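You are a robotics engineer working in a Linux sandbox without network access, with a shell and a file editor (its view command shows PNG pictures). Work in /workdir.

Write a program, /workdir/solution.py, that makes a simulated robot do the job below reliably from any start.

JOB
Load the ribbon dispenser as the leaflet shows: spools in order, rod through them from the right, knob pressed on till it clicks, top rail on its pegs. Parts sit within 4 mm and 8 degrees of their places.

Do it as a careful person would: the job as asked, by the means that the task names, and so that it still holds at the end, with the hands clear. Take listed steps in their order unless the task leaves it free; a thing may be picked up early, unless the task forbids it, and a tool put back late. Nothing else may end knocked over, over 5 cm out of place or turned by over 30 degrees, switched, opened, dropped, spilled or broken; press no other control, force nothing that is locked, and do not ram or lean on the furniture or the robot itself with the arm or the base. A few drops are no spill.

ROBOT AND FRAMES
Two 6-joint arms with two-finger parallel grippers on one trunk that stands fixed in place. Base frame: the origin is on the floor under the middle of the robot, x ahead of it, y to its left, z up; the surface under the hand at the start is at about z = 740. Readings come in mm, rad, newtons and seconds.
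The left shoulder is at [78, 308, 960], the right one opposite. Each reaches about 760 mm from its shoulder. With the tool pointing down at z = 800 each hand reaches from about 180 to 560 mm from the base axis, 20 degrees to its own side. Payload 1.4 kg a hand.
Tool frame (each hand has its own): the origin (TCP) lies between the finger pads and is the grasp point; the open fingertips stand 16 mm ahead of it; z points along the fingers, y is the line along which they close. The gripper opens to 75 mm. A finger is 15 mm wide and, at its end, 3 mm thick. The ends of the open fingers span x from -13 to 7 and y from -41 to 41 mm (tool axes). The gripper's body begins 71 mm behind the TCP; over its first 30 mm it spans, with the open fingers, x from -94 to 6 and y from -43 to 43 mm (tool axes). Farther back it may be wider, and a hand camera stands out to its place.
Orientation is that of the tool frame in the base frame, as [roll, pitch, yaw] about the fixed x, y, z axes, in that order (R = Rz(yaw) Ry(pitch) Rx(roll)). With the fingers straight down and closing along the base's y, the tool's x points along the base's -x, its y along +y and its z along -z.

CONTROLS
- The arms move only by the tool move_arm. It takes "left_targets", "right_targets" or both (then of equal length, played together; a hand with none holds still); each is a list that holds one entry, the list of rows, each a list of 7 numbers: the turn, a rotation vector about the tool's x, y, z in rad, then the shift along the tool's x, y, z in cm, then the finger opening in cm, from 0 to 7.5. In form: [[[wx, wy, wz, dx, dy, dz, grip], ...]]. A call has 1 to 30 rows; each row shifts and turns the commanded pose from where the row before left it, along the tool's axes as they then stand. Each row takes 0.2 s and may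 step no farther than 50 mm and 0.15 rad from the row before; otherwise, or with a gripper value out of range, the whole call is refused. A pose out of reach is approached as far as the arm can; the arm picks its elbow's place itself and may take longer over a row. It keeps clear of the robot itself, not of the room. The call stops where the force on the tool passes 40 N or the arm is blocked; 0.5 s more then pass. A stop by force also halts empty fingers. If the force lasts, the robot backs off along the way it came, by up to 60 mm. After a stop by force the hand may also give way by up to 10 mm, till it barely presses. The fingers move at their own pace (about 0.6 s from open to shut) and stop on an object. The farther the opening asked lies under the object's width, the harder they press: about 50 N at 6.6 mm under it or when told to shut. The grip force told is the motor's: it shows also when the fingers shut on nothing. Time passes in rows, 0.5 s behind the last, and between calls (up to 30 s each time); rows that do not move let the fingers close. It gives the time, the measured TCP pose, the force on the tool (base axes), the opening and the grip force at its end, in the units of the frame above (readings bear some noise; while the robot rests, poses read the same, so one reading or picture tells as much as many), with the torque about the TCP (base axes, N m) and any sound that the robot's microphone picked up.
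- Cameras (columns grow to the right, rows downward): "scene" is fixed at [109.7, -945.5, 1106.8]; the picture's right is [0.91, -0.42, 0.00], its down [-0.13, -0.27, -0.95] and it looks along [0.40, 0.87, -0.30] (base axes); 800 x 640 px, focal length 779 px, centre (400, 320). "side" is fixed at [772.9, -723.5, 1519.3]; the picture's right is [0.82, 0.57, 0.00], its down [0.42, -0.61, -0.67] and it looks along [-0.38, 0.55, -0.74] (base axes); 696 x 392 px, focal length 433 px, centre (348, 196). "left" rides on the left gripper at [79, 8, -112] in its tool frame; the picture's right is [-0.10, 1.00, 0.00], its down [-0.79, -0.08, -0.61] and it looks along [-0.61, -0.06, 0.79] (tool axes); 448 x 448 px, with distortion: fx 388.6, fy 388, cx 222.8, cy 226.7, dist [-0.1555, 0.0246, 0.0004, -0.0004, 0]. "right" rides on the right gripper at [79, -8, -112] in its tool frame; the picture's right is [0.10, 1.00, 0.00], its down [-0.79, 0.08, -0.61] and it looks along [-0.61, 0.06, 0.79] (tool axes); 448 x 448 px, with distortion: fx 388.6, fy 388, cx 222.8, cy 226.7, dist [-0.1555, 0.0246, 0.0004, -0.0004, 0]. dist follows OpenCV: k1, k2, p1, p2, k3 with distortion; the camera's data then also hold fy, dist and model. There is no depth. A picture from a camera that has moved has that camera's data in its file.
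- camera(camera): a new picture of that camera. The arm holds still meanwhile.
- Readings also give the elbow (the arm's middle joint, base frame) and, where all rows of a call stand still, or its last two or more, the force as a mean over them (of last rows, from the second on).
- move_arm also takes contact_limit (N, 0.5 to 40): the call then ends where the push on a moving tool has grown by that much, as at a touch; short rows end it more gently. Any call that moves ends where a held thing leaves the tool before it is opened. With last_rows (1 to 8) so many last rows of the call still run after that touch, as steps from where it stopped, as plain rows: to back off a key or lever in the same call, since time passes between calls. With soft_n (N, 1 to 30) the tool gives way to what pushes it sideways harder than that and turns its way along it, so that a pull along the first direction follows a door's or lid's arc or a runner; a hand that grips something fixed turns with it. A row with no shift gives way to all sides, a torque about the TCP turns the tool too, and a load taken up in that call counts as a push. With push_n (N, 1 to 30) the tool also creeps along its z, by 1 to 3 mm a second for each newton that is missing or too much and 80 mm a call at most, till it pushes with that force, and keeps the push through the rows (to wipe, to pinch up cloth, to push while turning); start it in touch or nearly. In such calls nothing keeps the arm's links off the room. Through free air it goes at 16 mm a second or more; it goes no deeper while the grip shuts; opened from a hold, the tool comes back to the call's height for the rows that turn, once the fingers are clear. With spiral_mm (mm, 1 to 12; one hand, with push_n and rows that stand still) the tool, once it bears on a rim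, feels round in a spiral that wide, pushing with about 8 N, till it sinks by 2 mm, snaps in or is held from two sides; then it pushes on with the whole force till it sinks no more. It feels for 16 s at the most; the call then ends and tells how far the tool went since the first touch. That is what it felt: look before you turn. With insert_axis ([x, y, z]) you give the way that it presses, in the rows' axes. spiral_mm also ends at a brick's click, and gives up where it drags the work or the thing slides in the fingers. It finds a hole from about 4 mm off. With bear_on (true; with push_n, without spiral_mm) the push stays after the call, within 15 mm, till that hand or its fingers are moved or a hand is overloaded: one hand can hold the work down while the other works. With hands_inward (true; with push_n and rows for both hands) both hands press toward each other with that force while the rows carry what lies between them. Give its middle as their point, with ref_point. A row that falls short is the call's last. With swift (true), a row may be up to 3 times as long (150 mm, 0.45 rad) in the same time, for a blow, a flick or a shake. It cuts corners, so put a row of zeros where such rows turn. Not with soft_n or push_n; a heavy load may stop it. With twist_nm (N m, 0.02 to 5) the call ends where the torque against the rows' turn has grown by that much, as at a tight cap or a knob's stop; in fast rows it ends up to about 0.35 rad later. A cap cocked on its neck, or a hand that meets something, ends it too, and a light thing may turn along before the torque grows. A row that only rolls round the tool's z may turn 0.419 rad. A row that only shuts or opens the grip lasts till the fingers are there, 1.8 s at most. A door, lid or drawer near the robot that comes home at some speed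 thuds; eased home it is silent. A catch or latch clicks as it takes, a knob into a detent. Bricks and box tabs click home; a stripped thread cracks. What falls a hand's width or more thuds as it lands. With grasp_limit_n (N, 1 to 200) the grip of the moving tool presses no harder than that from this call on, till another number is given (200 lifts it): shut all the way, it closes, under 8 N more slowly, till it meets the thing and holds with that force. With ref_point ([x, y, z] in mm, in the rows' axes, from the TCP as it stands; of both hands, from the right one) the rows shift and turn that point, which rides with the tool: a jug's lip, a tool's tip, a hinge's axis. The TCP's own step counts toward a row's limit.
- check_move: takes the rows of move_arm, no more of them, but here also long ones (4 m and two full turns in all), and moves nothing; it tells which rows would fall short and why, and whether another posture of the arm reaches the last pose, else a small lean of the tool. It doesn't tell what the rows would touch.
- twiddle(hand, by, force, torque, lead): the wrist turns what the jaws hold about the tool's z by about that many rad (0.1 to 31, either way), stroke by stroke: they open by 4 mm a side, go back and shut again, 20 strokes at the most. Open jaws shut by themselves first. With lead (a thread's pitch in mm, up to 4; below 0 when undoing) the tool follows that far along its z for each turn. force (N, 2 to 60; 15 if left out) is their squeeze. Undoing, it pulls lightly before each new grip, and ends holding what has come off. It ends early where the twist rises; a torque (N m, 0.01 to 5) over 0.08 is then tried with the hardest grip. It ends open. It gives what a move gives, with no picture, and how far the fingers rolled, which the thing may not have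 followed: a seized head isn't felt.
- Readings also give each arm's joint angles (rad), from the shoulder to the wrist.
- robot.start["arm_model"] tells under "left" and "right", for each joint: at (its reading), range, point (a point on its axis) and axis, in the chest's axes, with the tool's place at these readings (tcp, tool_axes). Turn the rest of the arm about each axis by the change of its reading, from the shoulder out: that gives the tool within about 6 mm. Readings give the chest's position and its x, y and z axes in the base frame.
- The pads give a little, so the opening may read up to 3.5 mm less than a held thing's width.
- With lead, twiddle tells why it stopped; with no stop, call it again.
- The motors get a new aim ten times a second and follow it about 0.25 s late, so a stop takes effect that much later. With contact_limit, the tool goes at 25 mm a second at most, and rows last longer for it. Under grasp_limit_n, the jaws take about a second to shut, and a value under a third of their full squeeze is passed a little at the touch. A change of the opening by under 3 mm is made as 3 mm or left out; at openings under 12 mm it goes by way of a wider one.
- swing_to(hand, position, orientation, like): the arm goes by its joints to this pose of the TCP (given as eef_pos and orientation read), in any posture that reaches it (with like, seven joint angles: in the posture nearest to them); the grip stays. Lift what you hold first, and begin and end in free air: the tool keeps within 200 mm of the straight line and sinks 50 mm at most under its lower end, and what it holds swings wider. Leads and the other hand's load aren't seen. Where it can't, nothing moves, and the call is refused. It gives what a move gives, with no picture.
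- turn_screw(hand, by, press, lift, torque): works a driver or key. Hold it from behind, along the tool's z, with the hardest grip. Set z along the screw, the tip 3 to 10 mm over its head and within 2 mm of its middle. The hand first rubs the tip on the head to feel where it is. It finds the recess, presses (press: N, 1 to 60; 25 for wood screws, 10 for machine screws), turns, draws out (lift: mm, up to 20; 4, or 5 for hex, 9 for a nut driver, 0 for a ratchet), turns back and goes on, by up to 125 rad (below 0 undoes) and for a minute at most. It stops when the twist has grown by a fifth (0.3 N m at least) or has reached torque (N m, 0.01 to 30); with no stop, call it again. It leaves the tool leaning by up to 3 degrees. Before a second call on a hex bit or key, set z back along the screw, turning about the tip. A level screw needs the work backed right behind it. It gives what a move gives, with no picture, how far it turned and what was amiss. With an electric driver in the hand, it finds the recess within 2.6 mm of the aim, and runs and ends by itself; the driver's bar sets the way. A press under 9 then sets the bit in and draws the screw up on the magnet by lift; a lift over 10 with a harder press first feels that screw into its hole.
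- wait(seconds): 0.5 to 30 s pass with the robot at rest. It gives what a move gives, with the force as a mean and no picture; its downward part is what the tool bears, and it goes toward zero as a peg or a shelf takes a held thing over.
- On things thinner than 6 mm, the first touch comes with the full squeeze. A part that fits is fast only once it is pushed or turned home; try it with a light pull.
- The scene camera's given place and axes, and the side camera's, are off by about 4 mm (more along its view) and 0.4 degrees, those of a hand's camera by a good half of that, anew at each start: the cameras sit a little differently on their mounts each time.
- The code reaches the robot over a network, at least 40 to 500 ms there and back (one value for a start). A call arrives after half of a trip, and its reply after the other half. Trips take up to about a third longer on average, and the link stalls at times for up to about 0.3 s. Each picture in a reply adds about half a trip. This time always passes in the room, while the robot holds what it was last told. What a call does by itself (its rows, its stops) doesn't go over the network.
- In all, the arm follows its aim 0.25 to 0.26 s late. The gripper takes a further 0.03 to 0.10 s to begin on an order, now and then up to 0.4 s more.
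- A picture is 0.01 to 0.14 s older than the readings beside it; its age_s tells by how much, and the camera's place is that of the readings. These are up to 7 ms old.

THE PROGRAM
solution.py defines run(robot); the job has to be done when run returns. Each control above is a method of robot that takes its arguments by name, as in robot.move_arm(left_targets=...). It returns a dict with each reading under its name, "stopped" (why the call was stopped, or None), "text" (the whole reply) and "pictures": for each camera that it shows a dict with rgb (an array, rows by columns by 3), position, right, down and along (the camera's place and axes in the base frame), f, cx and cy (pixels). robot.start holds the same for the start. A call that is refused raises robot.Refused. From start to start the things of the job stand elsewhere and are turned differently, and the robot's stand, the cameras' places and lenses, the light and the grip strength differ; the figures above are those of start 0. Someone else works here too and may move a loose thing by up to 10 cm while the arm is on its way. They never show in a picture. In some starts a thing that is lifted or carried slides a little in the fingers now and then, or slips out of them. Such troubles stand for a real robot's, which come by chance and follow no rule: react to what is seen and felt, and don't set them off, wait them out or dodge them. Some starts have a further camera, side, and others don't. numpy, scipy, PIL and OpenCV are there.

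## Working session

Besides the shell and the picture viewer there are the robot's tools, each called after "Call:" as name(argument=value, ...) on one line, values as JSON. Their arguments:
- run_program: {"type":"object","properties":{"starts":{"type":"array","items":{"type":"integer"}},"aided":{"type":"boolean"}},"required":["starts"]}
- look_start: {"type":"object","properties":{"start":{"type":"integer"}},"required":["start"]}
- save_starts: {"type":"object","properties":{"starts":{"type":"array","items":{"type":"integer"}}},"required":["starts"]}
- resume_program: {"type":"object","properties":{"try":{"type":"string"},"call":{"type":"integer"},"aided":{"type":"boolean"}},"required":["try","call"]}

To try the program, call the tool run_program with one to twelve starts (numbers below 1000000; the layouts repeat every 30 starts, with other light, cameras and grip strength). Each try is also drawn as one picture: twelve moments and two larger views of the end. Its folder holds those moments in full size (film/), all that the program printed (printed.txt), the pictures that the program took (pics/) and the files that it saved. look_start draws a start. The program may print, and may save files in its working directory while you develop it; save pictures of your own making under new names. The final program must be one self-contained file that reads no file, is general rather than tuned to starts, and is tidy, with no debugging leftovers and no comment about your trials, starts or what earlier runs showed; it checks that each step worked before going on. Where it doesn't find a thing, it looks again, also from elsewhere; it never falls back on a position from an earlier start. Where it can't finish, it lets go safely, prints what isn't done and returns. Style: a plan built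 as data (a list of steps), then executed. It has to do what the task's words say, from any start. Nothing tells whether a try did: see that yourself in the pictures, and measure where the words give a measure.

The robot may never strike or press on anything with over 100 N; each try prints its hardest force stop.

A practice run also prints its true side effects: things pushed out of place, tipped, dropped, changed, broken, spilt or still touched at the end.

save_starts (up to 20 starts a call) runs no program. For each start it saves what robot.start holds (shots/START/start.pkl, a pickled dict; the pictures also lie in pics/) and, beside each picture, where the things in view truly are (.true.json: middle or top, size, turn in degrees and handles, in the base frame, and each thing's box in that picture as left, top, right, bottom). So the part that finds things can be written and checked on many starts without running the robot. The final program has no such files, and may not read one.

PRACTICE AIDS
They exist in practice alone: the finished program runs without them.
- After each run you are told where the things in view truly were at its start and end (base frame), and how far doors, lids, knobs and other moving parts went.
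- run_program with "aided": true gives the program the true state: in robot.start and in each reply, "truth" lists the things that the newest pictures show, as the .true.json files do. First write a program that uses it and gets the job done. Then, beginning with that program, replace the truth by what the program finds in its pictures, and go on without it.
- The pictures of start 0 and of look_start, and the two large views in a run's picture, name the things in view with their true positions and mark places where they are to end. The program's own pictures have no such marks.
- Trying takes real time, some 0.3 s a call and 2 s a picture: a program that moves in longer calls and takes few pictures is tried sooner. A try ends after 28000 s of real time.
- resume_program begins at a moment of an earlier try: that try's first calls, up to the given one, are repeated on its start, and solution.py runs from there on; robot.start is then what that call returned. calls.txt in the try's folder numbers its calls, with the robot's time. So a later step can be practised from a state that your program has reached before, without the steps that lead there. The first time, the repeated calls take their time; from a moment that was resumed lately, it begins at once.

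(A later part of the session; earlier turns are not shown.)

View /workdir/tmp/m.png

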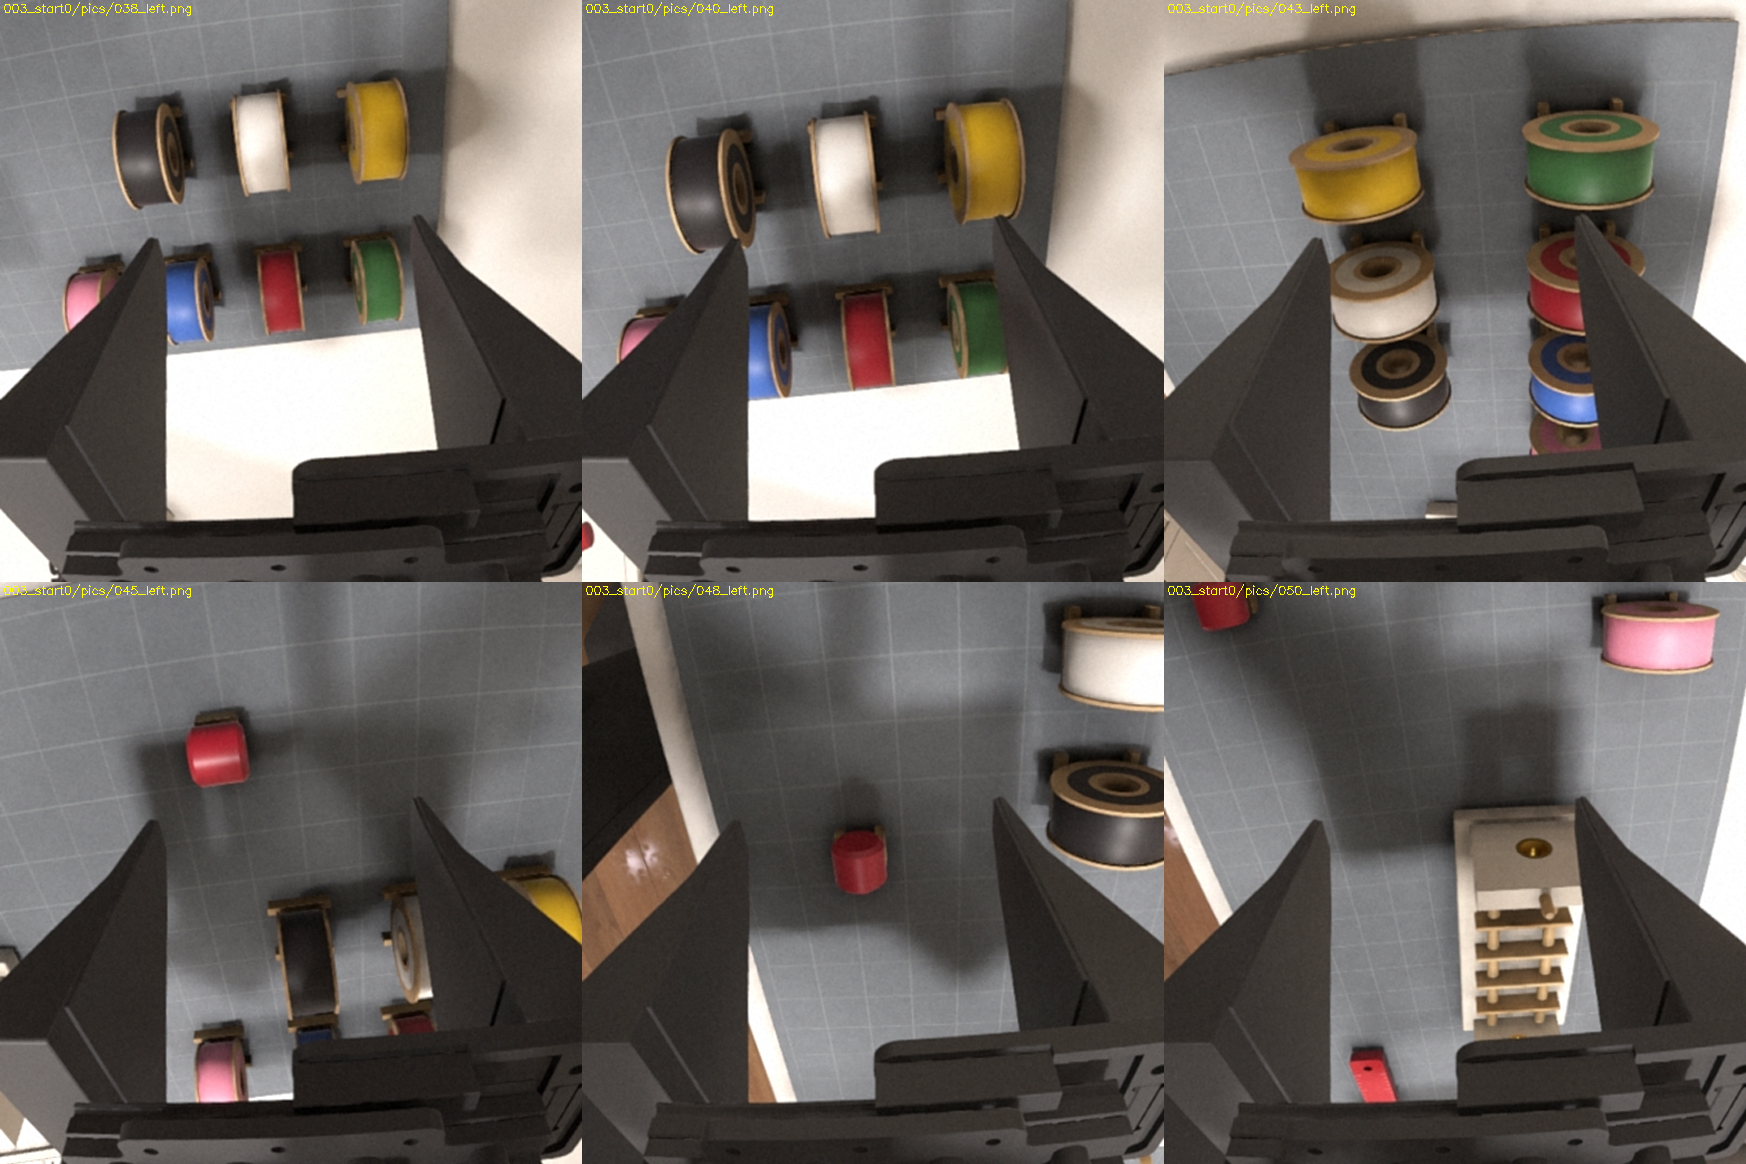

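View /workdir/tmp/a.png

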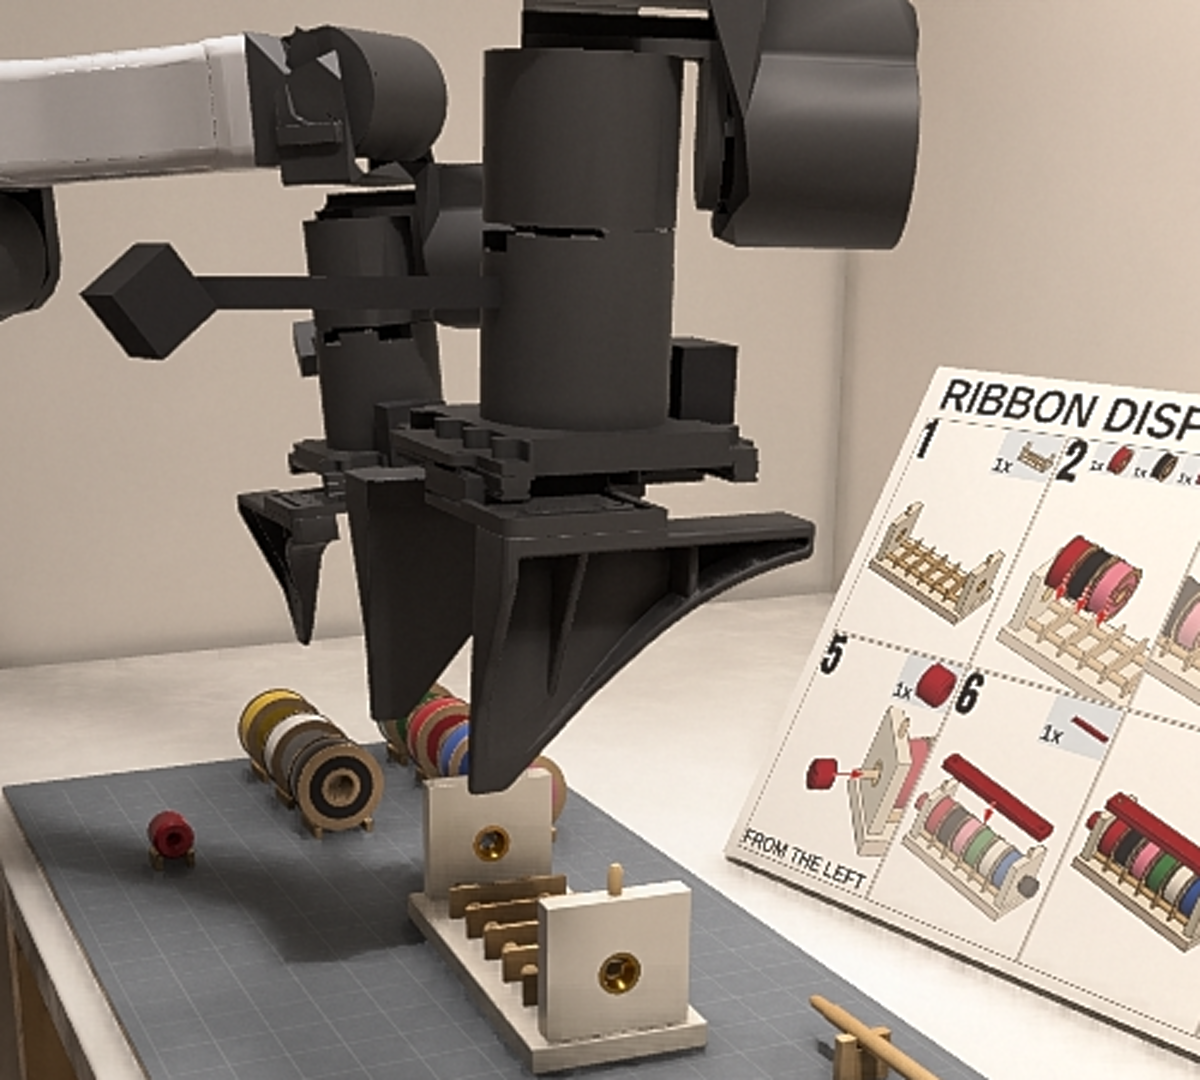

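```bash
cd /workdir; mkdir -p src; cat > tools/common.py <<'E'
import numpy as np,cv2,pickle,json,glob,sys
from scipy.spatial.transform import Rotation as Rot
np.set_printoptions(precision=2,suppress=True,linewidth=170)
def loadpic(png):
    d=json.load(open(png[:-4]+'.json'));d['rgb']=cv2.imread(png)[:,:,::-1].copy();return d
E
python3 - <<'E'
import sys; sys.path.insert(0,'/workdir/tools')
from common import *
out=[]
for s in (0,23):
    p=pickle.load(open(f'shots/{s}/start.pkl','rb'))['pictures']['scene']
    t=[t for t in json.load(open(f'shots/{s}/pics/000_scene.true.json'))['things'] if 'board' in t['name']][0]
    a=np.radians(t['yaw']+90);R=np.array([[np.cos(a),-np.sin(a)],[np.sin(a),np.cos(a)]])
    X,Y=np.meshgrid(np.arange(180,-180,-.5),np.arange(400,-400,-.5),indexing='ij')
    P=np.dstack([np.dstack([X,Y])@R.T+t['centre'][:2],np.full(X.shape,746)])-p['position']
    z=P@p['along'];u=P@p['right']/z*p['f']+p['cx'];v=P@p['down']/z*p['f']+p['cy']
    im=cv2.remap(p['rgb'][:,:,::-1],u.astype('f4'),v.astype('f4'),cv2.INTER_CUBIC)
    out.append(np.clip((im.astype(float)-60)*2.5,0,255).astype('u1'))
cv2.imwrite('tmp/a.png',np.vstack(out))
E
```

```text
(no output)
```

View /workdir/tmp/a.png

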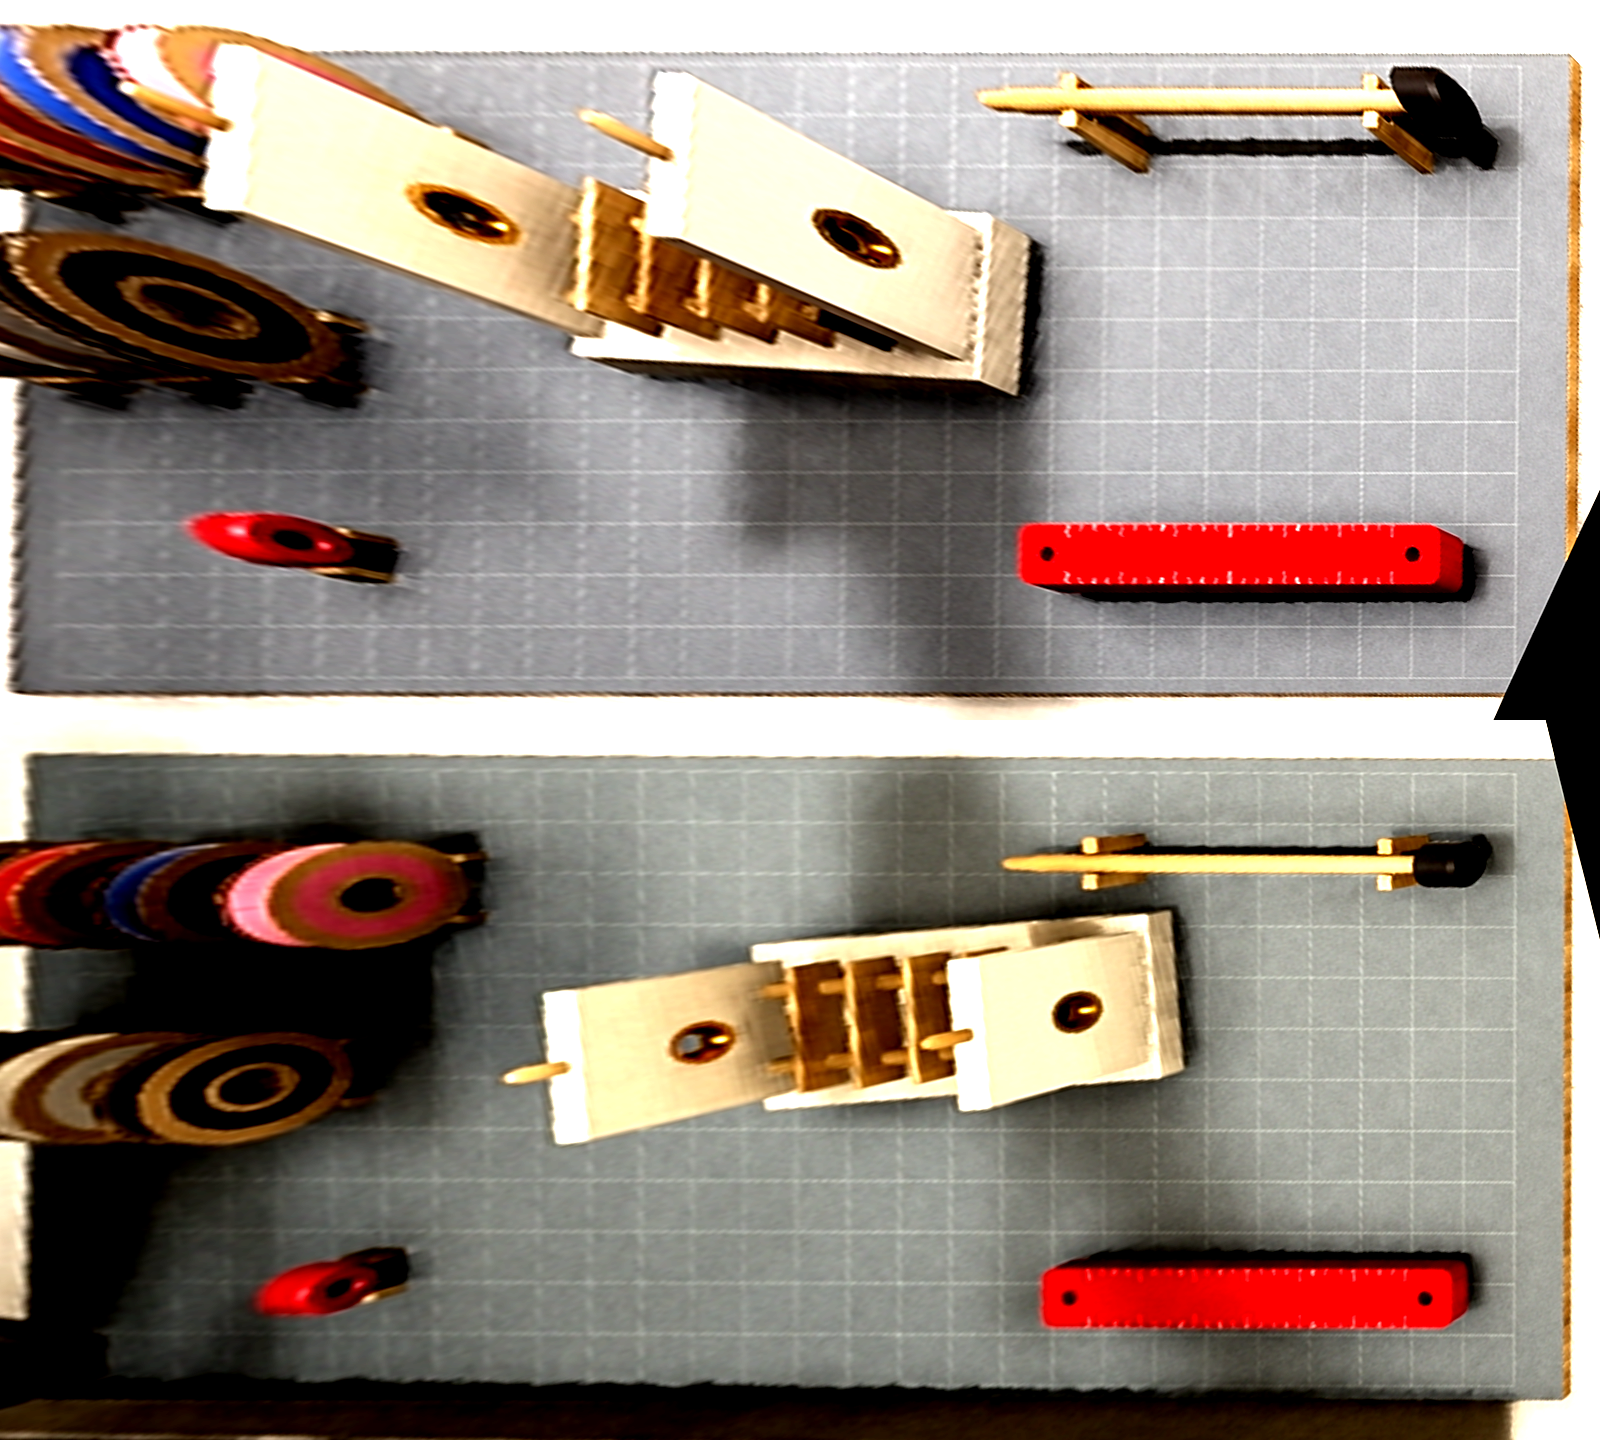

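```bash
cd /workdir; cat > src/exp_base.py <<'E'
import numpy as np, pickle, time
from scipy.spatial.transform import Rotation as Rot
def pose_of(r,h):
    T=np.eye(4);T[:3,:3]=Rot.from_euler('xyz',r[h+'_orientation']).as_matrix();T[:3,3]=r[h+'_eef_pos'];return T
def down(p,yaw=0,pitch=0,roll=0):
    T=np.eye(4);T[:3,:3]=Rot.from_euler('z',yaw,degrees=True).as_matrix()@np.diag([-1,1,-1.])@Rot.from_euler('yx',[pitch,roll],degrees=True).as_matrix();T[:3,3]=p;return T
def rows_to(A,B,grip,step=30,turn=0.12):
    d=B[:3,3]-A[:3,3];w=Rot.from_matrix(A[:3,:3].T@B[:3,:3]).as_rotvec()
    n=int(max(1,np.ceil(np.linalg.norm(d)/step),np.ceil(np.linalg.norm(w)/turn)))
    rows=[]
    for i in range(n):
        R=A[:3,:3]@Rot.from_rotvec(w*i/n).as_matrix()
        rows.append([*map(float,w/n),*map(float,R.T@d/n/10),grip])
    return rows
class Kin:
    def __init__(s,m,chest):
        s.at=np.array(m['at']);s.rng=np.array(m['range']);s.pt=np.array(m['point'])+chest;s.ax=np.array(m['axis'])
        s.T0=np.eye(4);s.T0[:3,:3]=Rot.from_matrix(np.array(m['tool_axes']).T).as_matrix();s.T0[:3,3]=np.array(m['tcp'])+chest
        s.idx=[i for i in range(7) if np.linalg.norm(s.ax[i])>0.5]
    def fk(s,q,jac=False):
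        R=np.eye(3);t=np.zeros(3);A=[];P=[]
        for i in s.idx:
            a=s.ax[i]/np.linalg.norm(s.ax[i]);A.append(R@a);P.append(R@s.pt[i]+t)
            r=Rot.from_rotvec(a*(q[i]-s.at[i])).as_matrix()
            t=R@(s.pt[i]-r@s.pt[i])+t;R=R@r
        T=np.eye(4);T[:3,:3]=R@s.T0[:3,:3];T[:3,3]=R@s.T0[:3,3]+t
        if jac:
            J=np.array([np.r_[np.cross(a,T[:3,3]-p),a] for a,p in zip(A,P)]).T
            return T,J,np.array(P)
        return T
    def ik(s,T,q0=None,n=60):
        q=(s.at if q0 is None else q0).copy()
        W=np.r_[1,1,1,200,200,200.]
        for _ in range(n):
            F,J,_P=s.fk(q,True)
            e=np.r_[T[:3,3]-F[:3,3],Rot.from_matrix(T[:3,:3]@F[:3,:3].T).as_rotvec()]*W
            if np.linalg.norm(e)<0.05:break
            J=J*W[:,None]
            d=np.linalg.solve(J.T@J+25*np.eye(6),J.T@e);d*=min(1,0.4/np.abs(d).max())
            q[s.idx]+=d;q=np.clip(q,s.rng[:,0]+0.08,s.rng[:,1]-0.08)
        return q,np.linalg.norm(e)
E
cat src/exp_base.py > solution.py; cat >> solution.py <<'E'
def run(robot):
    log=[];rng=np.random.default_rng(int(abs(robot.start['left_eef_pos'][0])*10))
    cmd={h:pose_of(robot.start,h) for h in('left','right')}
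    home=dict(cmd)
    K={h:Kin(robot.start['arm_model'][h],np.array(robot.start['chest position'])) for h in cmd}
    th={t['name']:t for t in robot.start['truth']} if isinstance(robot.start['truth'],list) else None
    if th is None: print(robot.start['truth']); th={t['name']:t for t in robot.start['truth']['things']}
    b=np.array(th['grey project board']['centre'][:2]);d=np.array(th['ribbon dispenser']['centre'][:2])
    def go(h,T,grip=7.5,pic=True):
        rows=rows_to(cmd[h],T,grip)
        while rows:
            r=robot.move_arm(**{h+'_targets':[rows[:30]]});rows=rows[30:]
        cmd[h]=T
        if r['stopped']: print('STOP',r['stopped'])
        c=robot.camera(camera=h) if pic else None
        log.append(dict(h=h,cmd=T,r=r,c=c,grip=grip))
    log.append(dict(h=None,start=robot.start))
    go('right',down([300,-400,950],0),pic=False)
    for h,sg in(('left',1),('right',-1)):
        for g in(7.5,5.0,2.2,0,7.5):
            go(h,cmd[h],g,pic=False);go(h,cmd[h],g)
        n=0
        while n<26:
            p=np.r_[b+[rng.uniform(-110,110),sg*rng.uniform(-60,330)],0]
            near=np.linalg.norm(p[:2]-d)<190 or h=='left'
            p[2]=rng.uniform(870,920) if near else rng.uniform(820,900)
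            T=down(p,-sg*rng.choice([0,60,90,90,90])+rng.uniform(-10,10),-rng.uniform(-10,35),rng.uniform(-8,8))
            if K[h].ik(T)[1]>0.5: continue
            mid=cmd[h].copy();mid[2,3]=max(mid[2,3],880)
            if K[h].ik(mid)[1]<0.5: go(h,mid,pic=False)
            T2=T.copy();T2[2,3]=max(T[2,3],880)
            if K[h].ik(T2)[1]>0.5: continue
            if T2[2,3]>T[2,3]: go(h,T2,pic=False)
            go(h,T);n+=1
        mid=cmd[h].copy();mid[2,3]=max(mid[2,3],890);go(h,mid,pic=False)
        go(h,down([280,sg*420,950],0),pic=False)
    for c in('scene',): log.append(dict(h=c,c=robot.camera(camera=c)))
    pickle.dump(log,open('log.pkl','wb'))
E
```

```text
(no output)
```

Call:
run_program(starts=[0,5,18], aided=true)

```text
start 0: the program ran to its end; ended at 276 s after 210 calls; force stops 0; side effects: none; picture: runs/004_start0/film.png
truly, at the start (base frame, mm): ribbon dispenser middle [433.0, -196.0, 789.0], turned 86.0 degrees; red satin spool middle [499.0, 106.0, 774.0], turned -115.0 degrees; black satin spool middle [409.0, 50.0, 774.0], turned -114.0 degrees; pink satin spool middle [498.0, -6.0, 774.0], turned -113.0 degrees; green satin spool middle [499.0, 162.0, 774.0], turned -116.0 degrees; white satin spool middle [409.0, 106.0, 774.0], turned -115.0 degrees; blue satin spool middle [499.0, 50.0, 774.0], turned -114.0 degrees; spool rod middle [513.0, -413.0, 766.0], turned -180.0 degrees; red top rail middle [303.0, -413.0, 757.0], turned -90.0 degrees; red end knob middle [309.0, 27.0, 763.0], turned -90.0 degrees; grey project board middle [403.0, -173.0, 753.0], turned -90.0 degrees; yellow satin spool middle [409.0, 162.0, 774.0], turned -116.0 degrees; ribbon dispenser leaflet middle [732.0,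 -259.0, 873.0], turned -78.0 degrees
truly, at the end (base frame, mm): ribbon dispenser middle [433.0, -196.0, 789.0], turned 86.0 degrees; red satin spool middle [499.0, 106.0, 774.0], turned -115.0 degrees; black satin spool middle [409.0, 50.0, 774.0], turned -114.0 degrees; pink satin spool middle [498.0, -6.0, 774.0], turned -113.0 degrees; green satin spool middle [499.0, 162.0, 774.0], turned -116.0 degrees; white satin spool middle [409.0, 106.0, 774.0], turned -115.0 degrees; blue satin spool middle [499.0, 50.0, 774.0], turned -114.0 degrees; spool rod middle [513.0, -413.0, 766.0], turned -180.0 degrees; red top rail middle [303.0, -413.0, 757.0], turned -90.0 degrees; red end knob middle [309.0, 27.0, 763.0], turned -90.0 degrees; yellow satin spool middle [409.0, 162.0, 774.0], turned -116.0 degrees; grey project board middle [403.0, -173.0, 753.0], turned -90.0 degrees

start 5: the program ran to its end; ended at 226 s after 210 calls; force stops 0; side effects: none; picture: runs/004_start5/film.png
truly, at the start (base frame, mm): ribbon dispenser middle [461.0, -154.0, 789.0], turned 36.0 degrees; red satin spool middle [483.0, 127.0, 774.0], turned -27.0 degrees; black satin spool middle [393.0, 72.0, 774.0], turned -26.0 degrees; pink satin spool middle [482.0, 15.0, 774.0], turned -26.0 degrees; green satin spool middle [484.0, 183.0, 774.0], turned -27.0 degrees; white satin spool middle [393.0, 128.0, 774.0], turned -27.0 degrees; blue satin spool middle [483.0, 71.0, 774.0], turned -26.0 degrees; spool rod middle [494.0, -392.0, 766.0], turned 180.0 degrees; red top rail middle [284.0, -390.0, 757.0], turned -90.0 degrees; red end knob middle [293.0, 50.0, 763.0], turned -92.0 degrees; grey project board middle [386.0, -151.0, 753.0],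 turned -90.0 degrees; yellow satin spool middle [394.0, 184.0, 774.0], turned -27.0 degrees; ribbon dispenser leaflet middle [714.0, -42.0, 873.0], turned -88.0 degrees
truly, at the end (base frame, mm): ribbon dispenser middle [461.0, -154.0, 789.0], turned 36.0 degrees; red satin spool middle [483.0, 127.0, 774.0], turned -27.0 degrees; black satin spool middle [393.0, 72.0, 774.0], turned -26.0 degrees; pink satin spool middle [482.0, 15.0, 774.0], turned -26.0 degrees; green satin spool middle [484.0, 183.0, 774.0], turned -27.0 degrees; white satin spool middle [393.0, 128.0, 774.0], turned -27.0 degrees; blue satin spool middle [483.0, 71.0, 774.0], turned -26.0 degrees; spool rod middle [494.0, -392.0, 766.0], turned 180.0 degrees; red top rail middle [284.0, -390.0, 757.0], turned -90.0 degrees; red end knob middle [293.0, 50.0, 763.0], turned -92.0 degrees; yellow satin spool middle [394.0, 184.0, 774.0], turned -27.0 degrees; grey project board middle [386.0, -151.0, 753.0], turned -90.0 degrees

start 18: the program ran to its end; ended at 253 s after 212 calls; force stops 0; side effects: none; picture: runs/004_start18/film.png
truly, at the start (base frame, mm): ribbon dispenser middle [322.0, -120.0, 789.0], turned 74.0 degrees; red satin spool middle [480.0, 161.0, 774.0], turned -170.0 degrees; black satin spool middle [389.0, 108.0, 774.0], turned -170.0 degrees; pink satin spool middle [477.0, 49.0, 774.0], turned -170.0 degrees; green satin spool middle [482.0, 217.0, 774.0], turned -170.0 degrees; white satin spool middle [390.0, 164.0, 774.0], turned -170.0 degrees; blue satin spool middle [479.0, 105.0, 774.0], turned -170.0 degrees; spool rod middle [480.0, -358.0, 766.0], turned 179.0 degrees; red top rail middle [270.0, -352.0, 757.0], turned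 -92.0 degrees; red end knob middle [288.0, 88.0, 763.0], turned -91.0 degrees; grey project board middle [377.0, -115.0, 753.0], turned -92.0 degrees; yellow satin spool middle [392.0, 220.0, 774.0], turned -170.0 degrees; ribbon dispenser leaflet middle [671.0, -116.0, 873.0], turned -88.0 degrees
truly, at the end (base frame, mm): ribbon dispenser middle [322.0, -120.0, 789.0], turned 74.0 degrees; red satin spool middle [480.0, 161.0, 774.0], turned -170.0 degrees; black satin spool middle [389.0, 108.0, 774.0], turned -170.0 degrees; pink satin spool middle [477.0, 49.0, 774.0], turned -170.0 degrees; green satin spool middle [482.0, 217.0, 774.0], turned -170.0 degrees; white satin spool middle [390.0, 164.0, 774.0], turned -170.0 degrees; blue satin spool middle [479.0, 105.0, 774.0], turned -170.0 degrees; spool rod middle [480.0, -358.0, 766.0], turned 179.0 degrees; red top rail middle [270.0, -352.0, 757.0], turned -92.0 degrees; red end knob middle [288.0, 88.0, 763.0], turned -91.0 degrees; yellow satin spool middle [392.0, 220.0, 774.0], turned -170.0 degrees; grey project board middle [377.0, -115.0, 753.0], turned -92.0 degrees
```

```bash
cd /workdir; cat > tools/grid0.py <<'E'
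from common import *
def rotm(w): return Rot.from_rotvec(w).as_matrix()
class View:
    def __init__(s,p):
        s.rgb=p['rgb'];s.f=np.array([p['f'],p.get('fy',p['f'])]);s.c=np.array([p['cx'],p['cy']]);s.dist=np.array(p.get('dist',[0]*5),float)
        s.T=np.eye(4);s.T[:3,:3]=Rot.from_matrix(np.array([p['right'],p['down'],p['along']]).T).as_matrix();s.T[:3,3]=p['position']
        s.K=np.array([[s.f[0],0,s.c[0]-OFF],[0,s.f[1],s.c[1]-OFF],[0,0,1]])
    def pix(s,C):
        x=C[:,:2]/np.maximum(C[:,2:],1);r=np.minimum((x*x).sum(1,keepdims=True),2);k1,k2,p1,p2,k3=s.dist
        a,b=x[:,:1],x[:,1:]
        d=x*(1+r*(k1+r*(k2+r*k3)))+np.hstack([2*p1*a*b+p2*(r+2*a*a),p1*(r+2*b*b)+2*p2*a*b])
        return d*s.f+s.c-OFF
    def project(s,P,T=None):
        T=s.T if T is None else T
        return s.pix((P-T[:3,3])@T[:3,:3])
    def rays(s,uv):
        x=cv2.undistortPointsIter(np.asarray(uv,float).reshape(-1,1,2),s.K,s.dist,None,None,(cv2.TERM_CRITERIA_COUNT,12,0))[:,0]
        return np.c_[x,np.ones(len(x))]
OFF=0.5
def ridges(v,sig=1.2,mask=None):
    rgb=v.rgb.astype('f4');g=np.log(rgb.mean(2)+8)
    G=cv2.GaussianBlur(g,(0,0),sig)
    gy,gx=np.gradient(G);gxx=cv2.filter2D(G,-1,np.array([[1,-2,1]],'f4'));gyy=cv2.filter2D(G,-1,np.array([[1],[-2],[1]],'f4'));gxy=np.gradient(gx,axis=0)
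    lam=(gxx+gyy)/2-np.hypot((gxx-gyy)/2,gxy)
    ang=0.5*np.arctan2(-2*gxy,gyy-gxx);nx,ny=np.cos(ang),np.sin(ang)
    t=-(gx*nx+gy*ny)/np.minimum(lam,-1e-9)
    sm=cv2.GaussianBlur(rgb,(0,0),1.5);sat=(sm.max(2)-sm.min(2))/(sm.max(2)+10)
    span=cv2.dilate(G,np.ones((7,7)))-cv2.erode(G,np.ones((7,7)))
    ok=(lam<-0.005)&(np.abs(t*nx)<0.55)&(np.abs(t*ny)<0.55)&(sat<0.25)&(span<0.25)
    ok[:3]=ok[-3:]=False;ok[:,:3]=ok[:,-3:]=False
    if mask is not None: ok&=mask
    n,lab,st,_=cv2.connectedComponentsWithStats(ok.astype('u1'));ok&=(st[:,4]>=6)[lab]
    y,x=np.nonzero(ok)
    # smoothed direction
    c2=cv2.GaussianBlur(ok*-lam*np.cos(2*ang),(0,0),2)[y,x];s2=cv2.GaussianBlur(ok*-lam*np.sin(2*ang),(0,0),2)[y,x];a=0.5*np.arctan2(s2,c2)
    return np.c_[x+(t*nx)[y,x],y+(t*ny)[y,x]],np.c_[-np.sin(a),np.cos(a)],-lam[y,x]
def grid_fit(v,T,pitch,pts=None,search=True):
    uv,tan,w=pts
    r=v.rays(uv);N=np.cross(r,v.rays(uv+tan));N/=np.linalg.norm(N,axis=1,keepdims=True)
    T=T.copy()
    if search:
        for sc in(0.15,0.1,0.07,0.05,0.04,0.03,0.03):
            n=N@T[:3,:3].T;k=np.argmin(np.abs(n[:,:2]),1);e=n[np.arange(len(n)),k]
            J=np.cross(n,np.eye(3)[k]);W=1/(1+(e/sc)**2)**2
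            d=-np.linalg.solve(J.T@(J*W[:,None])+0.3*np.eye(3),J.T@(W*e));T[:3,:3]=rotm(d)@T[:3,:3]
    n=N@T[:3,:3].T;k=np.argmax(np.abs(n[:,:2]),1);good=np.abs(n[np.arange(len(n)),1-k])<0.15
    D=r@T[:3,:3].T;good&=D[:,2]<-0.35
    r,k=r[good],k[good];i=np.arange(len(r))
    if search:
        best=None
        for a in(0,-.01,.01):
          for b in(0,-.01,.01):
            R=rotm([a,b,0])@T[:3,:3];D=r@R.T;s=D[i,k]/-D[:,2]
            hs=T[2,3]+np.arange(-25,25,1.5)
            Z=[np.exp(2j*np.pi*hs[:,None]*s[k==j]/pitch[j]).sum(1) for j in(0,1)]
            sc=abs(Z[0])+abs(Z[1]);m=np.argmax(sc)
            if best is None or sc[m]>best[0]:best=(sc[m],R,hs[m],[-np.angle(Z[j][m])/2/np.pi*pitch[j] for j in(0,1)])
        T[:3,:3]=best[1];T[2,3]=best[2];d=np.array(best[3])-T[:2,3];T[:2,3]+=d-np.round(d/pitch)*pitch
    for sc in(4,3,2,1.5,1,1,.7,.7,.7):
        D=r@T[:3,:3].T;s=-T[2,3]/D[:,2];P=T[:3,3]+D*s[:,None]
        X=np.round(P[i,k]/pitch[k])*pitch[k];e=P[i,k]-X
        g=np.eye(3)[k];g[:,2]=-D[i,k]/D[:,2]
        J=np.c_[g,np.cross(D*s[:,None],g)]
        px=v.f[0]/s/np.linalg.norm(g,axis=1);e=e*px;J=J*px[:,None]
        W=1/(1+(e/sc)**2)**2
        H=J.T@(J*W[:,None])+np.diag([1e-2]*3+[100]*3)
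        d=-np.linalg.solve(H,J.T@(W*e));T[:3,3]+=d[:3];T[:3,:3]=rotm(d[3:])@T[:3,:3]
    inl=np.abs(e)<1
    return T,inl.sum(),len(e),np.sqrt((e[inl]**2).mean()),H,(r[inl],k[inl],X[inl]/pitch[k[inl]]),uv[good],inl
def board_T(truth):
    t=[t for t in truth if 'board' in t['name']][0]
    th={t['name']:np.array(t['centre'][:2]) for t in truth}
    B=np.eye(4);B[:3,:3]=rotm([0,0,np.radians(t['yaw']+90)]);B[:3,3]=[*t['centre'][:2],746];return B
def handmask(h):
    m=np.ones((448,448),'u1');m[345:]=0
    return m>0
if __name__=='__main__':
    log=pickle.load(open(sys.argv[1]+'/log.pkl','rb'));B=board_T(log[0]['start']['truth']);ims=[]
    for e in log[1:]:
        if e['c'] is None or e['h']=='scene':continue
        v=View(e['c']['pictures'][e['h']]);T0=np.linalg.inv(B)@v.T
        pts=ridges(v,mask=handmask(e['h']))
        T,n,m,rms,H,_,uv,inl=grid_fit(v,T0,np.array([25.5,25.5]),pts)
        print(e['h'],T0[:3,3],'d',T[:3,3]-T0[:3,3],np.degrees(Rot.from_matrix(T[:3,:3]@T0[:3,:3].T).as_rotvec()),n,m,len(pts[0]),round(rms,2))
        im=v.rgb[:,:,::-1].copy()
        for p in pts[0]: im[int(p[1]+.5),int(p[0]+.5)]=(255,0,0)
        for p,i in zip(uv,inl): im[int(p[1]+.5),int(p[0]+.5)]=(0,255,0) if i else (0,0,255)
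        ims.append(im)
    ims=ims[5::7][:8];cv2.imwrite('/workdir/tmp/a.png',np.vstack([np.hstack(ims[:4]),np.hstack(ims[4:])]))
E
cd tools; time python3 grid0.py ../runs/004_start0 | awk 'NR%2==0'
```

```text
left [-191.4  593.7  342.7] d [-2.38  3.86 -9.02] [-2.48 -3.15  1.71] 306 1260 4366 0.56
left [-191.4  593.6  342.7] d [12.4   9.1  33.23] [  2.3  -20.1    3.31] 277 842 3574 0.5
left [-52.  344.1 252.1] d [  8.54 -13.89   3.97] [3.52 1.67 0.28] 2934 6535 16877 0.48
left [-73.5 259.8 227.7] d [  7.08 -13.96   2.68] [4.88 1.38 0.66] 3669 4994 12566 0.38
left [-44.2 194.5 200.1] d [  4.8  -12.46  -1.61] [4.13 1.77 0.84] 1777 2690 9311 0.44
left [-78.  273.6 245.9] d [  8.64 -14.26   3.98] [4.34 1.38 0.28] 3705 5977 13007 0.44
left [ 50.4 358.7 260.5] d [10.25  1.63  5.97] [ 3.67  2.45 -0.33] 2504 4015 10431 0.34
left [-112.   400.2  215.4] d [  6.06 -14.12   2.18] [4.13 2.51 0.65] 3034 3954 11200 0.37
left [  5.9 277.4 226.7] d [  5.42 -15.04   3.3 ] [4.6  2.28 0.61] 3573 4412 11339 0.36
left [-53.6 287.3 241.6] d [4.4  2.03 5.94] [ 3.9   2.43 -0.31] 1494 2983 8871 0.36
left [-77.1 270.5 249.1] d [5.68 4.22 5.15] [ 3.7   2.42 -0.3 ] 1822 3216 8619 0.34
left [-87.8 355.6 195. ] d [  6.92 -14.98   1.83] [4.21 2.1  0.31] 2738 4452 13282 0.41
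left [-95.9 152.  265.3] d [ -8.67   1.76 -13.24] [ 0.62  1.69 -0.1 ] 1648 5432 12246 0.49
left [-102.   185.3  252.7] d [ 10.46 -19.57   6.28] [ 4.81 -0.02 -0.09] 3949 6308 14476 0.39
left [-41.6 390.6 269.4] d [  6.42 -11.82   2.49] [ 1.34  1.84 -0.46] 2136 5132 12447 0.47
right [-184.1 -237.   315.9] d [ 3.46 -2.42  3.54] [1.53 1.43 2.  ] 4499 5072 7430 0.35
right [-183.9 -236.6  315.7] d [ 3.54 -2.69  3.6 ] [1.58 1.52 1.94] 4340 4925 7162 0.35
right [-183.8 -236.5  315.5] d [ 3.43 -2.91  3.51] [1.56 1.4  1.94] 4391 4933 6790 0.36
right [-99.6 -76.6 236.7] d [ 6.63 -4.1   1.62] [-1.14  1.27  1.89] 3125 3536 5207 0.33
right [-138.  -153.8  201.5] d [ 1.58 -1.65  2.86] [-0.15  1.76  2.15] 2511 3042 5418 0.35
right [ 105.6 -275.9  236.6] d [10.23  4.36 -0.9 ] [0.8  1.43 2.05] 4040 4467 6592 0.36
right [  10.1 -196.5  265.8] d [ 9.23  2.64 -0.38] [0.3  1.95 2.11] 4593 5542 8111 0.34
right [-112.3 -354.8  157.1] d [ 7.32  2.94 -0.85] [1.01 0.62 1.87] 3882 4107 6017 0.33
right [  45.1 -308.6  230.1] d [ 8.8   2.81 -0.09] [0.6  1.51 2.07] 4153 4715 6557 0.33
right [-140.7 -260.7  223.3] d [ 6.64  0.13 -0.14] [0.68 0.57 1.66] 2463 2884 5405 0.3
right [  16.3 -139.7  184.8] d [ 7.95 -3.61 -1.42] [-0.5   1.6   1.93] 1381 1951 3835 0.43
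right [  38.8 -149.8  212.7] d [ 8.18 -1.09  0.01] [-0.1   1.55  1.81] 3517 4008 5655 0.31
right [-54.1 -26.2 266.3] d [ 3.95 -3.98  4.9 ] [-0.69  2.39  1.94] 2112 2738 4843 0.33
right [-107.7 -137.3  196.7] d [ 0.52 -3.09  2.26] [-0.45  2.35  1.87] 1944 2326 4931 0.34
right [-226.5 -226.5  200.2] d [0.53 0.01 1.17] [0.61 1.85 2.21] 3017 3235 5653 0.32
right [ -71.6 -333.8  150.6] d [ 7.06  1.56 -0.48] [0.95 0.65 1.82] 3464 3740 6066 0.35
real	0m5.486s
user	0m5.428s
sys	0m0.238s
```

View /workdir/tmp/a.png

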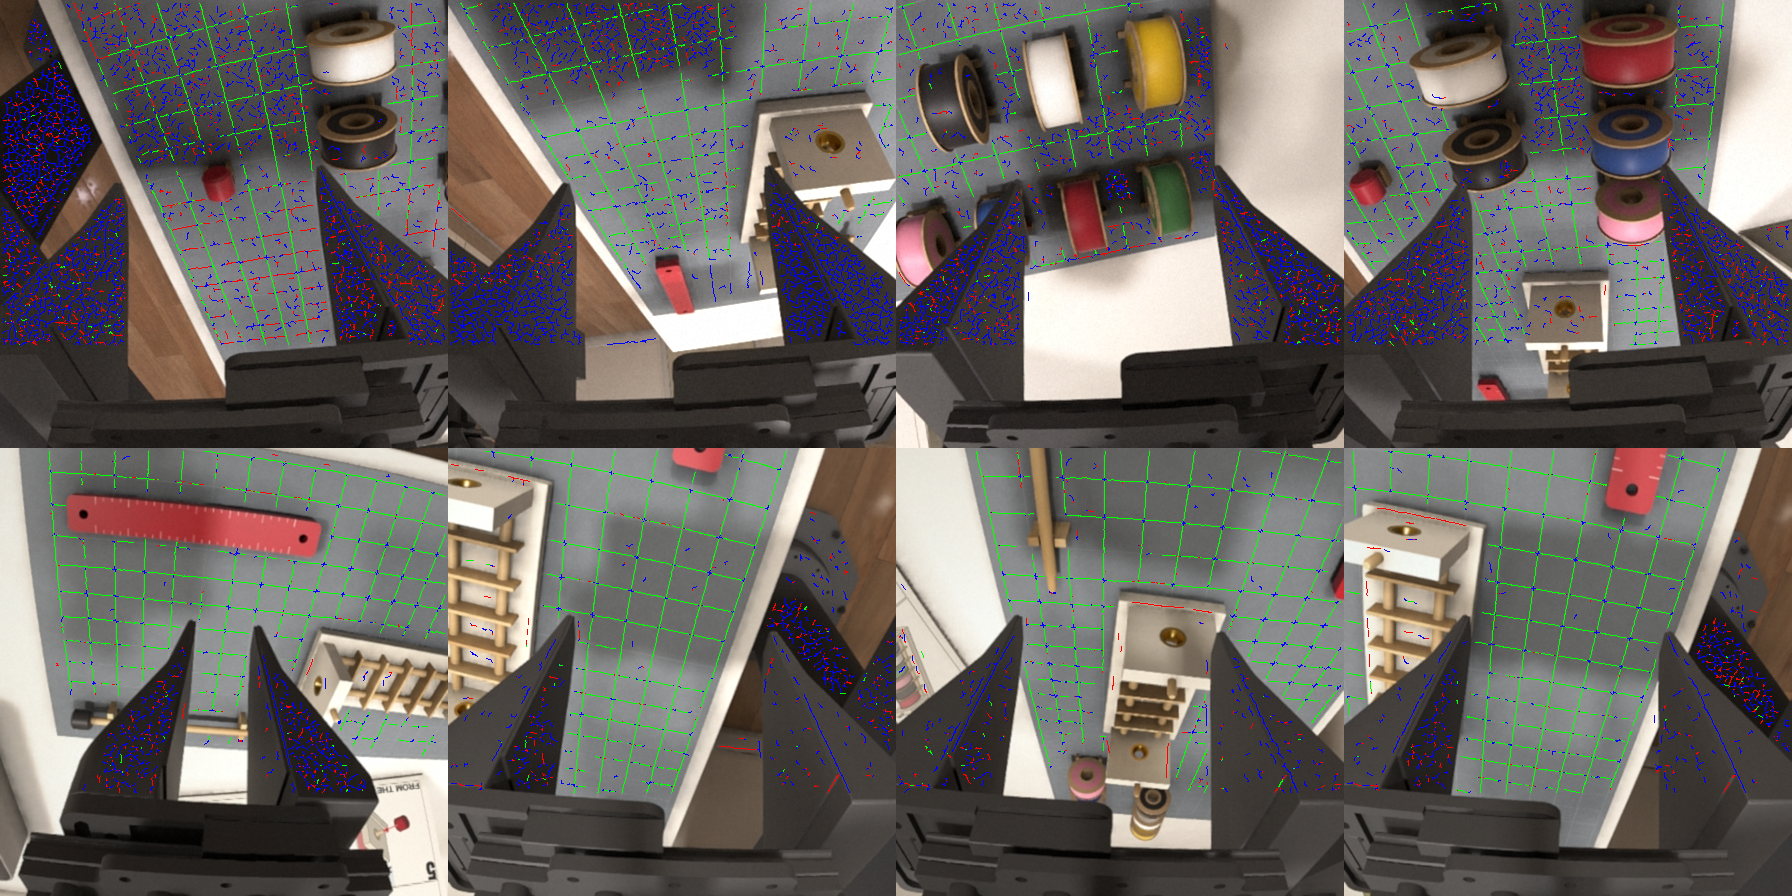

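```bash
cd /workdir; cat > tools/grid1.py <<'E'
from grid0 import *
import grid0
def line_kernel(a,across=0.9,along=4.0):
    y,x=np.mgrid[-10:11,-10:11];u=x*np.cos(a)+y*np.sin(a);w=-x*np.sin(a)+y*np.cos(a)
    k=np.exp(-u**2/2/across**2-w**2/2/along**2);return (k/k.sum()).astype('f4')
ANG=np.arange(12)*np.pi/12;KER=[line_kernel(a) for a in ANG]
def shifted(im,dx,dy): return cv2.warpAffine(im,np.float32([[1,0,dx],[0,1,dy]]),im.shape[::-1],flags=cv2.INTER_LINEAR|cv2.WARP_INVERSE_MAP,borderMode=cv2.BORDER_REPLICATE)
def ridges(v,mask=None):
    rgb=v.rgb.astype('f4');g=np.log(rgb.mean(2)+20)
    R=[];O=[]
    for a,k in zip(ANG,KER):
        S=cv2.filter2D(g,-1,k,borderType=cv2.BORDER_REPLICATE);c,s=np.cos(a),np.sin(a)
        l,r=shifted(S,3*c,3*s),shifted(S,-3*c,-3*s);R.append(S-(l+r)/2-np.abs(l-r)*0.5)
        l,r=shifted(S,c,s),shifted(S,-c,-s);O.append((l-r)/2/np.maximum(2*S-l-r,1e-6))
    R=np.array(R);b=R.argmax(0);top=R.max(0);t=np.take_along_axis(np.array(O),b[None],0)[0]
    sm=cv2.GaussianBlur(rgb,(0,0),1.5);sat=(sm.max(2)-sm.min(2))/(sm.max(2)+10);G=np.log(sm.mean(2)+20)
    span=cv2.dilate(G,np.ones((7,7)))-cv2.erode(G,np.ones((7,7)))
    grain=cv2.blur(np.abs(cv2.GaussianBlur(g,(0,0),0.8)-cv2.GaussianBlur(g,(0,0),2)),(21,21))
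    ok=(top>0.012)&(np.abs(t)<0.6)&(sat<0.25)&(span<0.22)&(top>1.6*np.minimum(grain,0.015))
    ok[:5]=ok[-5:]=False;ok[:,:5]=ok[:,-5:]=False
    if mask is not None: ok&=mask
    n,lab,st,_=cv2.connectedComponentsWithStats(ok.astype('u1'));ok&=(np.maximum(st[:,2],st[:,3])>=9)[lab]
    y,x=np.nonzero(ok);b=b[y,x];lo,mid,hi=R[(b-1)%12,y,x],R[b,y,x],R[(b+1)%12,y,x]
    a=ANG[b]+np.pi/12*(hi-lo)/2/np.maximum(2*mid-lo-hi,1e-6);t=t[y,x]
    return np.c_[x+t*np.cos(ANG[b]),y+t*np.sin(ANG[b])],np.c_[-np.sin(a),np.cos(a)],mid
def cell_scores(v,T,pitch,mask):
    g=cv2.GaussianBlur(v.rgb.astype('f4').mean(2),(0,0),1);out=np.zeros((2,5))
    for ax,half,other in((0,160,380),(1,380,160)):
        for j,sh in enumerate(range(-2,3)):
            for sg in(-1,1):
                P=np.zeros((2,60,3));P[:,:,1-ax]=np.linspace(-other+30,other-30,60);P[0,:,ax]=sg*(half-4)-sh*pitch[ax];P[1,:,ax]=sg*(half+6)-sh*pitch[ax]
                C=(P.reshape(-1,3)-T[:3,3])@T[:3,:3];uv=np.round(v.pix(C)).astype(int)
                ok=(C[:,2]>30)&(uv>=0).all(1)&(uv<448).all(1)&(np.abs(C[:,:2]).max(1)<C[:,2]*.8);uv=np.clip(uv,0,447);ok&=mask[uv[:,1],uv[:,0]]
                I=g[uv[:,1],uv[:,0]].reshape(2,-1);ok=ok.reshape(2,-1).all(0)
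                out[ax,j]+=((I[1]>1.3*I[0])&ok&(I[0]>60)).sum()
    return out
if __name__=='__main__':
  res={}
  for run in sys.argv[1:]:
    log=pickle.load(open(run+'/log.pkl','rb'));B=board_T(log[0]['start']['truth']);ims=[];res[run]=[]
    for ii,e in enumerate(log):
        if e.get('c') is None or e['h']=='scene':continue
        v=View(e['c']['pictures'][e['h']]);T0=np.linalg.inv(B)@v.T
        m_=handmask(e['h']);pts=ridges(v,mask=m_);pitch=np.array([25.5,25.5])
        T,n,m,rms,H,obs,uv,inl=grid_fit(v,T0,pitch,pts)
        cs=cell_scores(v,T,pitch,m_)
        res[run].append(dict(i=ii,h=e['h'],T0=T0,T=T,n=n,m=m,obs=obs,cs=cs,f=v.f,q=np.array(e['c'][e['h']+'_joint angles']),r={k:x for k,x in e['c'].items() if k not in('pictures','truth','text')}))
        if ii%6==0: print(e['h'],'d',T[:3,3]-T0[:3,3],np.degrees(Rot.from_matrix(T[:3,:3]@T0[:3,:3].T).as_rotvec()),n,m,len(pts[0]),round(rms,2),cs.astype(int).tolist())
        im=v.rgb[:,:,::-1].copy()
        for p in pts[0]: im[int(p[1]+.5),int(p[0]+.5)]=(255,0,0)
        for p,i in zip(uv,inl): im[int(p[1]+.5),int(p[0]+.5)]=(0,255,0) if i else (0,0,255)
        ims.append(im)
    if run==sys.argv[1]: ims=ims[5::7][:4];cv2.imwrite('/workdir/tmp/a.png',np.hstack(ims))
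  pickle.dump(res,open('/workdir/tmp/gridres.pkl','wb'))
E
cd tools; time python3 grid1.py ../runs/004_start{0,5,18} | awk 'NR%2==0'
```

```text
Traceback (most recent call last):
  File "/workdir/tools/grid1.py", line 47, in <module>
    res[run].append(dict(i=ii,h=e['h'],T0=T0,T=T,n=n,m=m,obs=obs,cs=cs,f=v.f,q=np.array(e['c'][e['h']+'_joint angles']),r={k:x for k,x in e['c'].items() if k not in('pictures','truth','text')}))
                                                                                        ~~~~~~^^^^^^^^^^^^^^^^^^^^^^^^
KeyError: 'left_joint angles'

real	0m0.514s
user	0m0.591s
sys	0m0.106s
```

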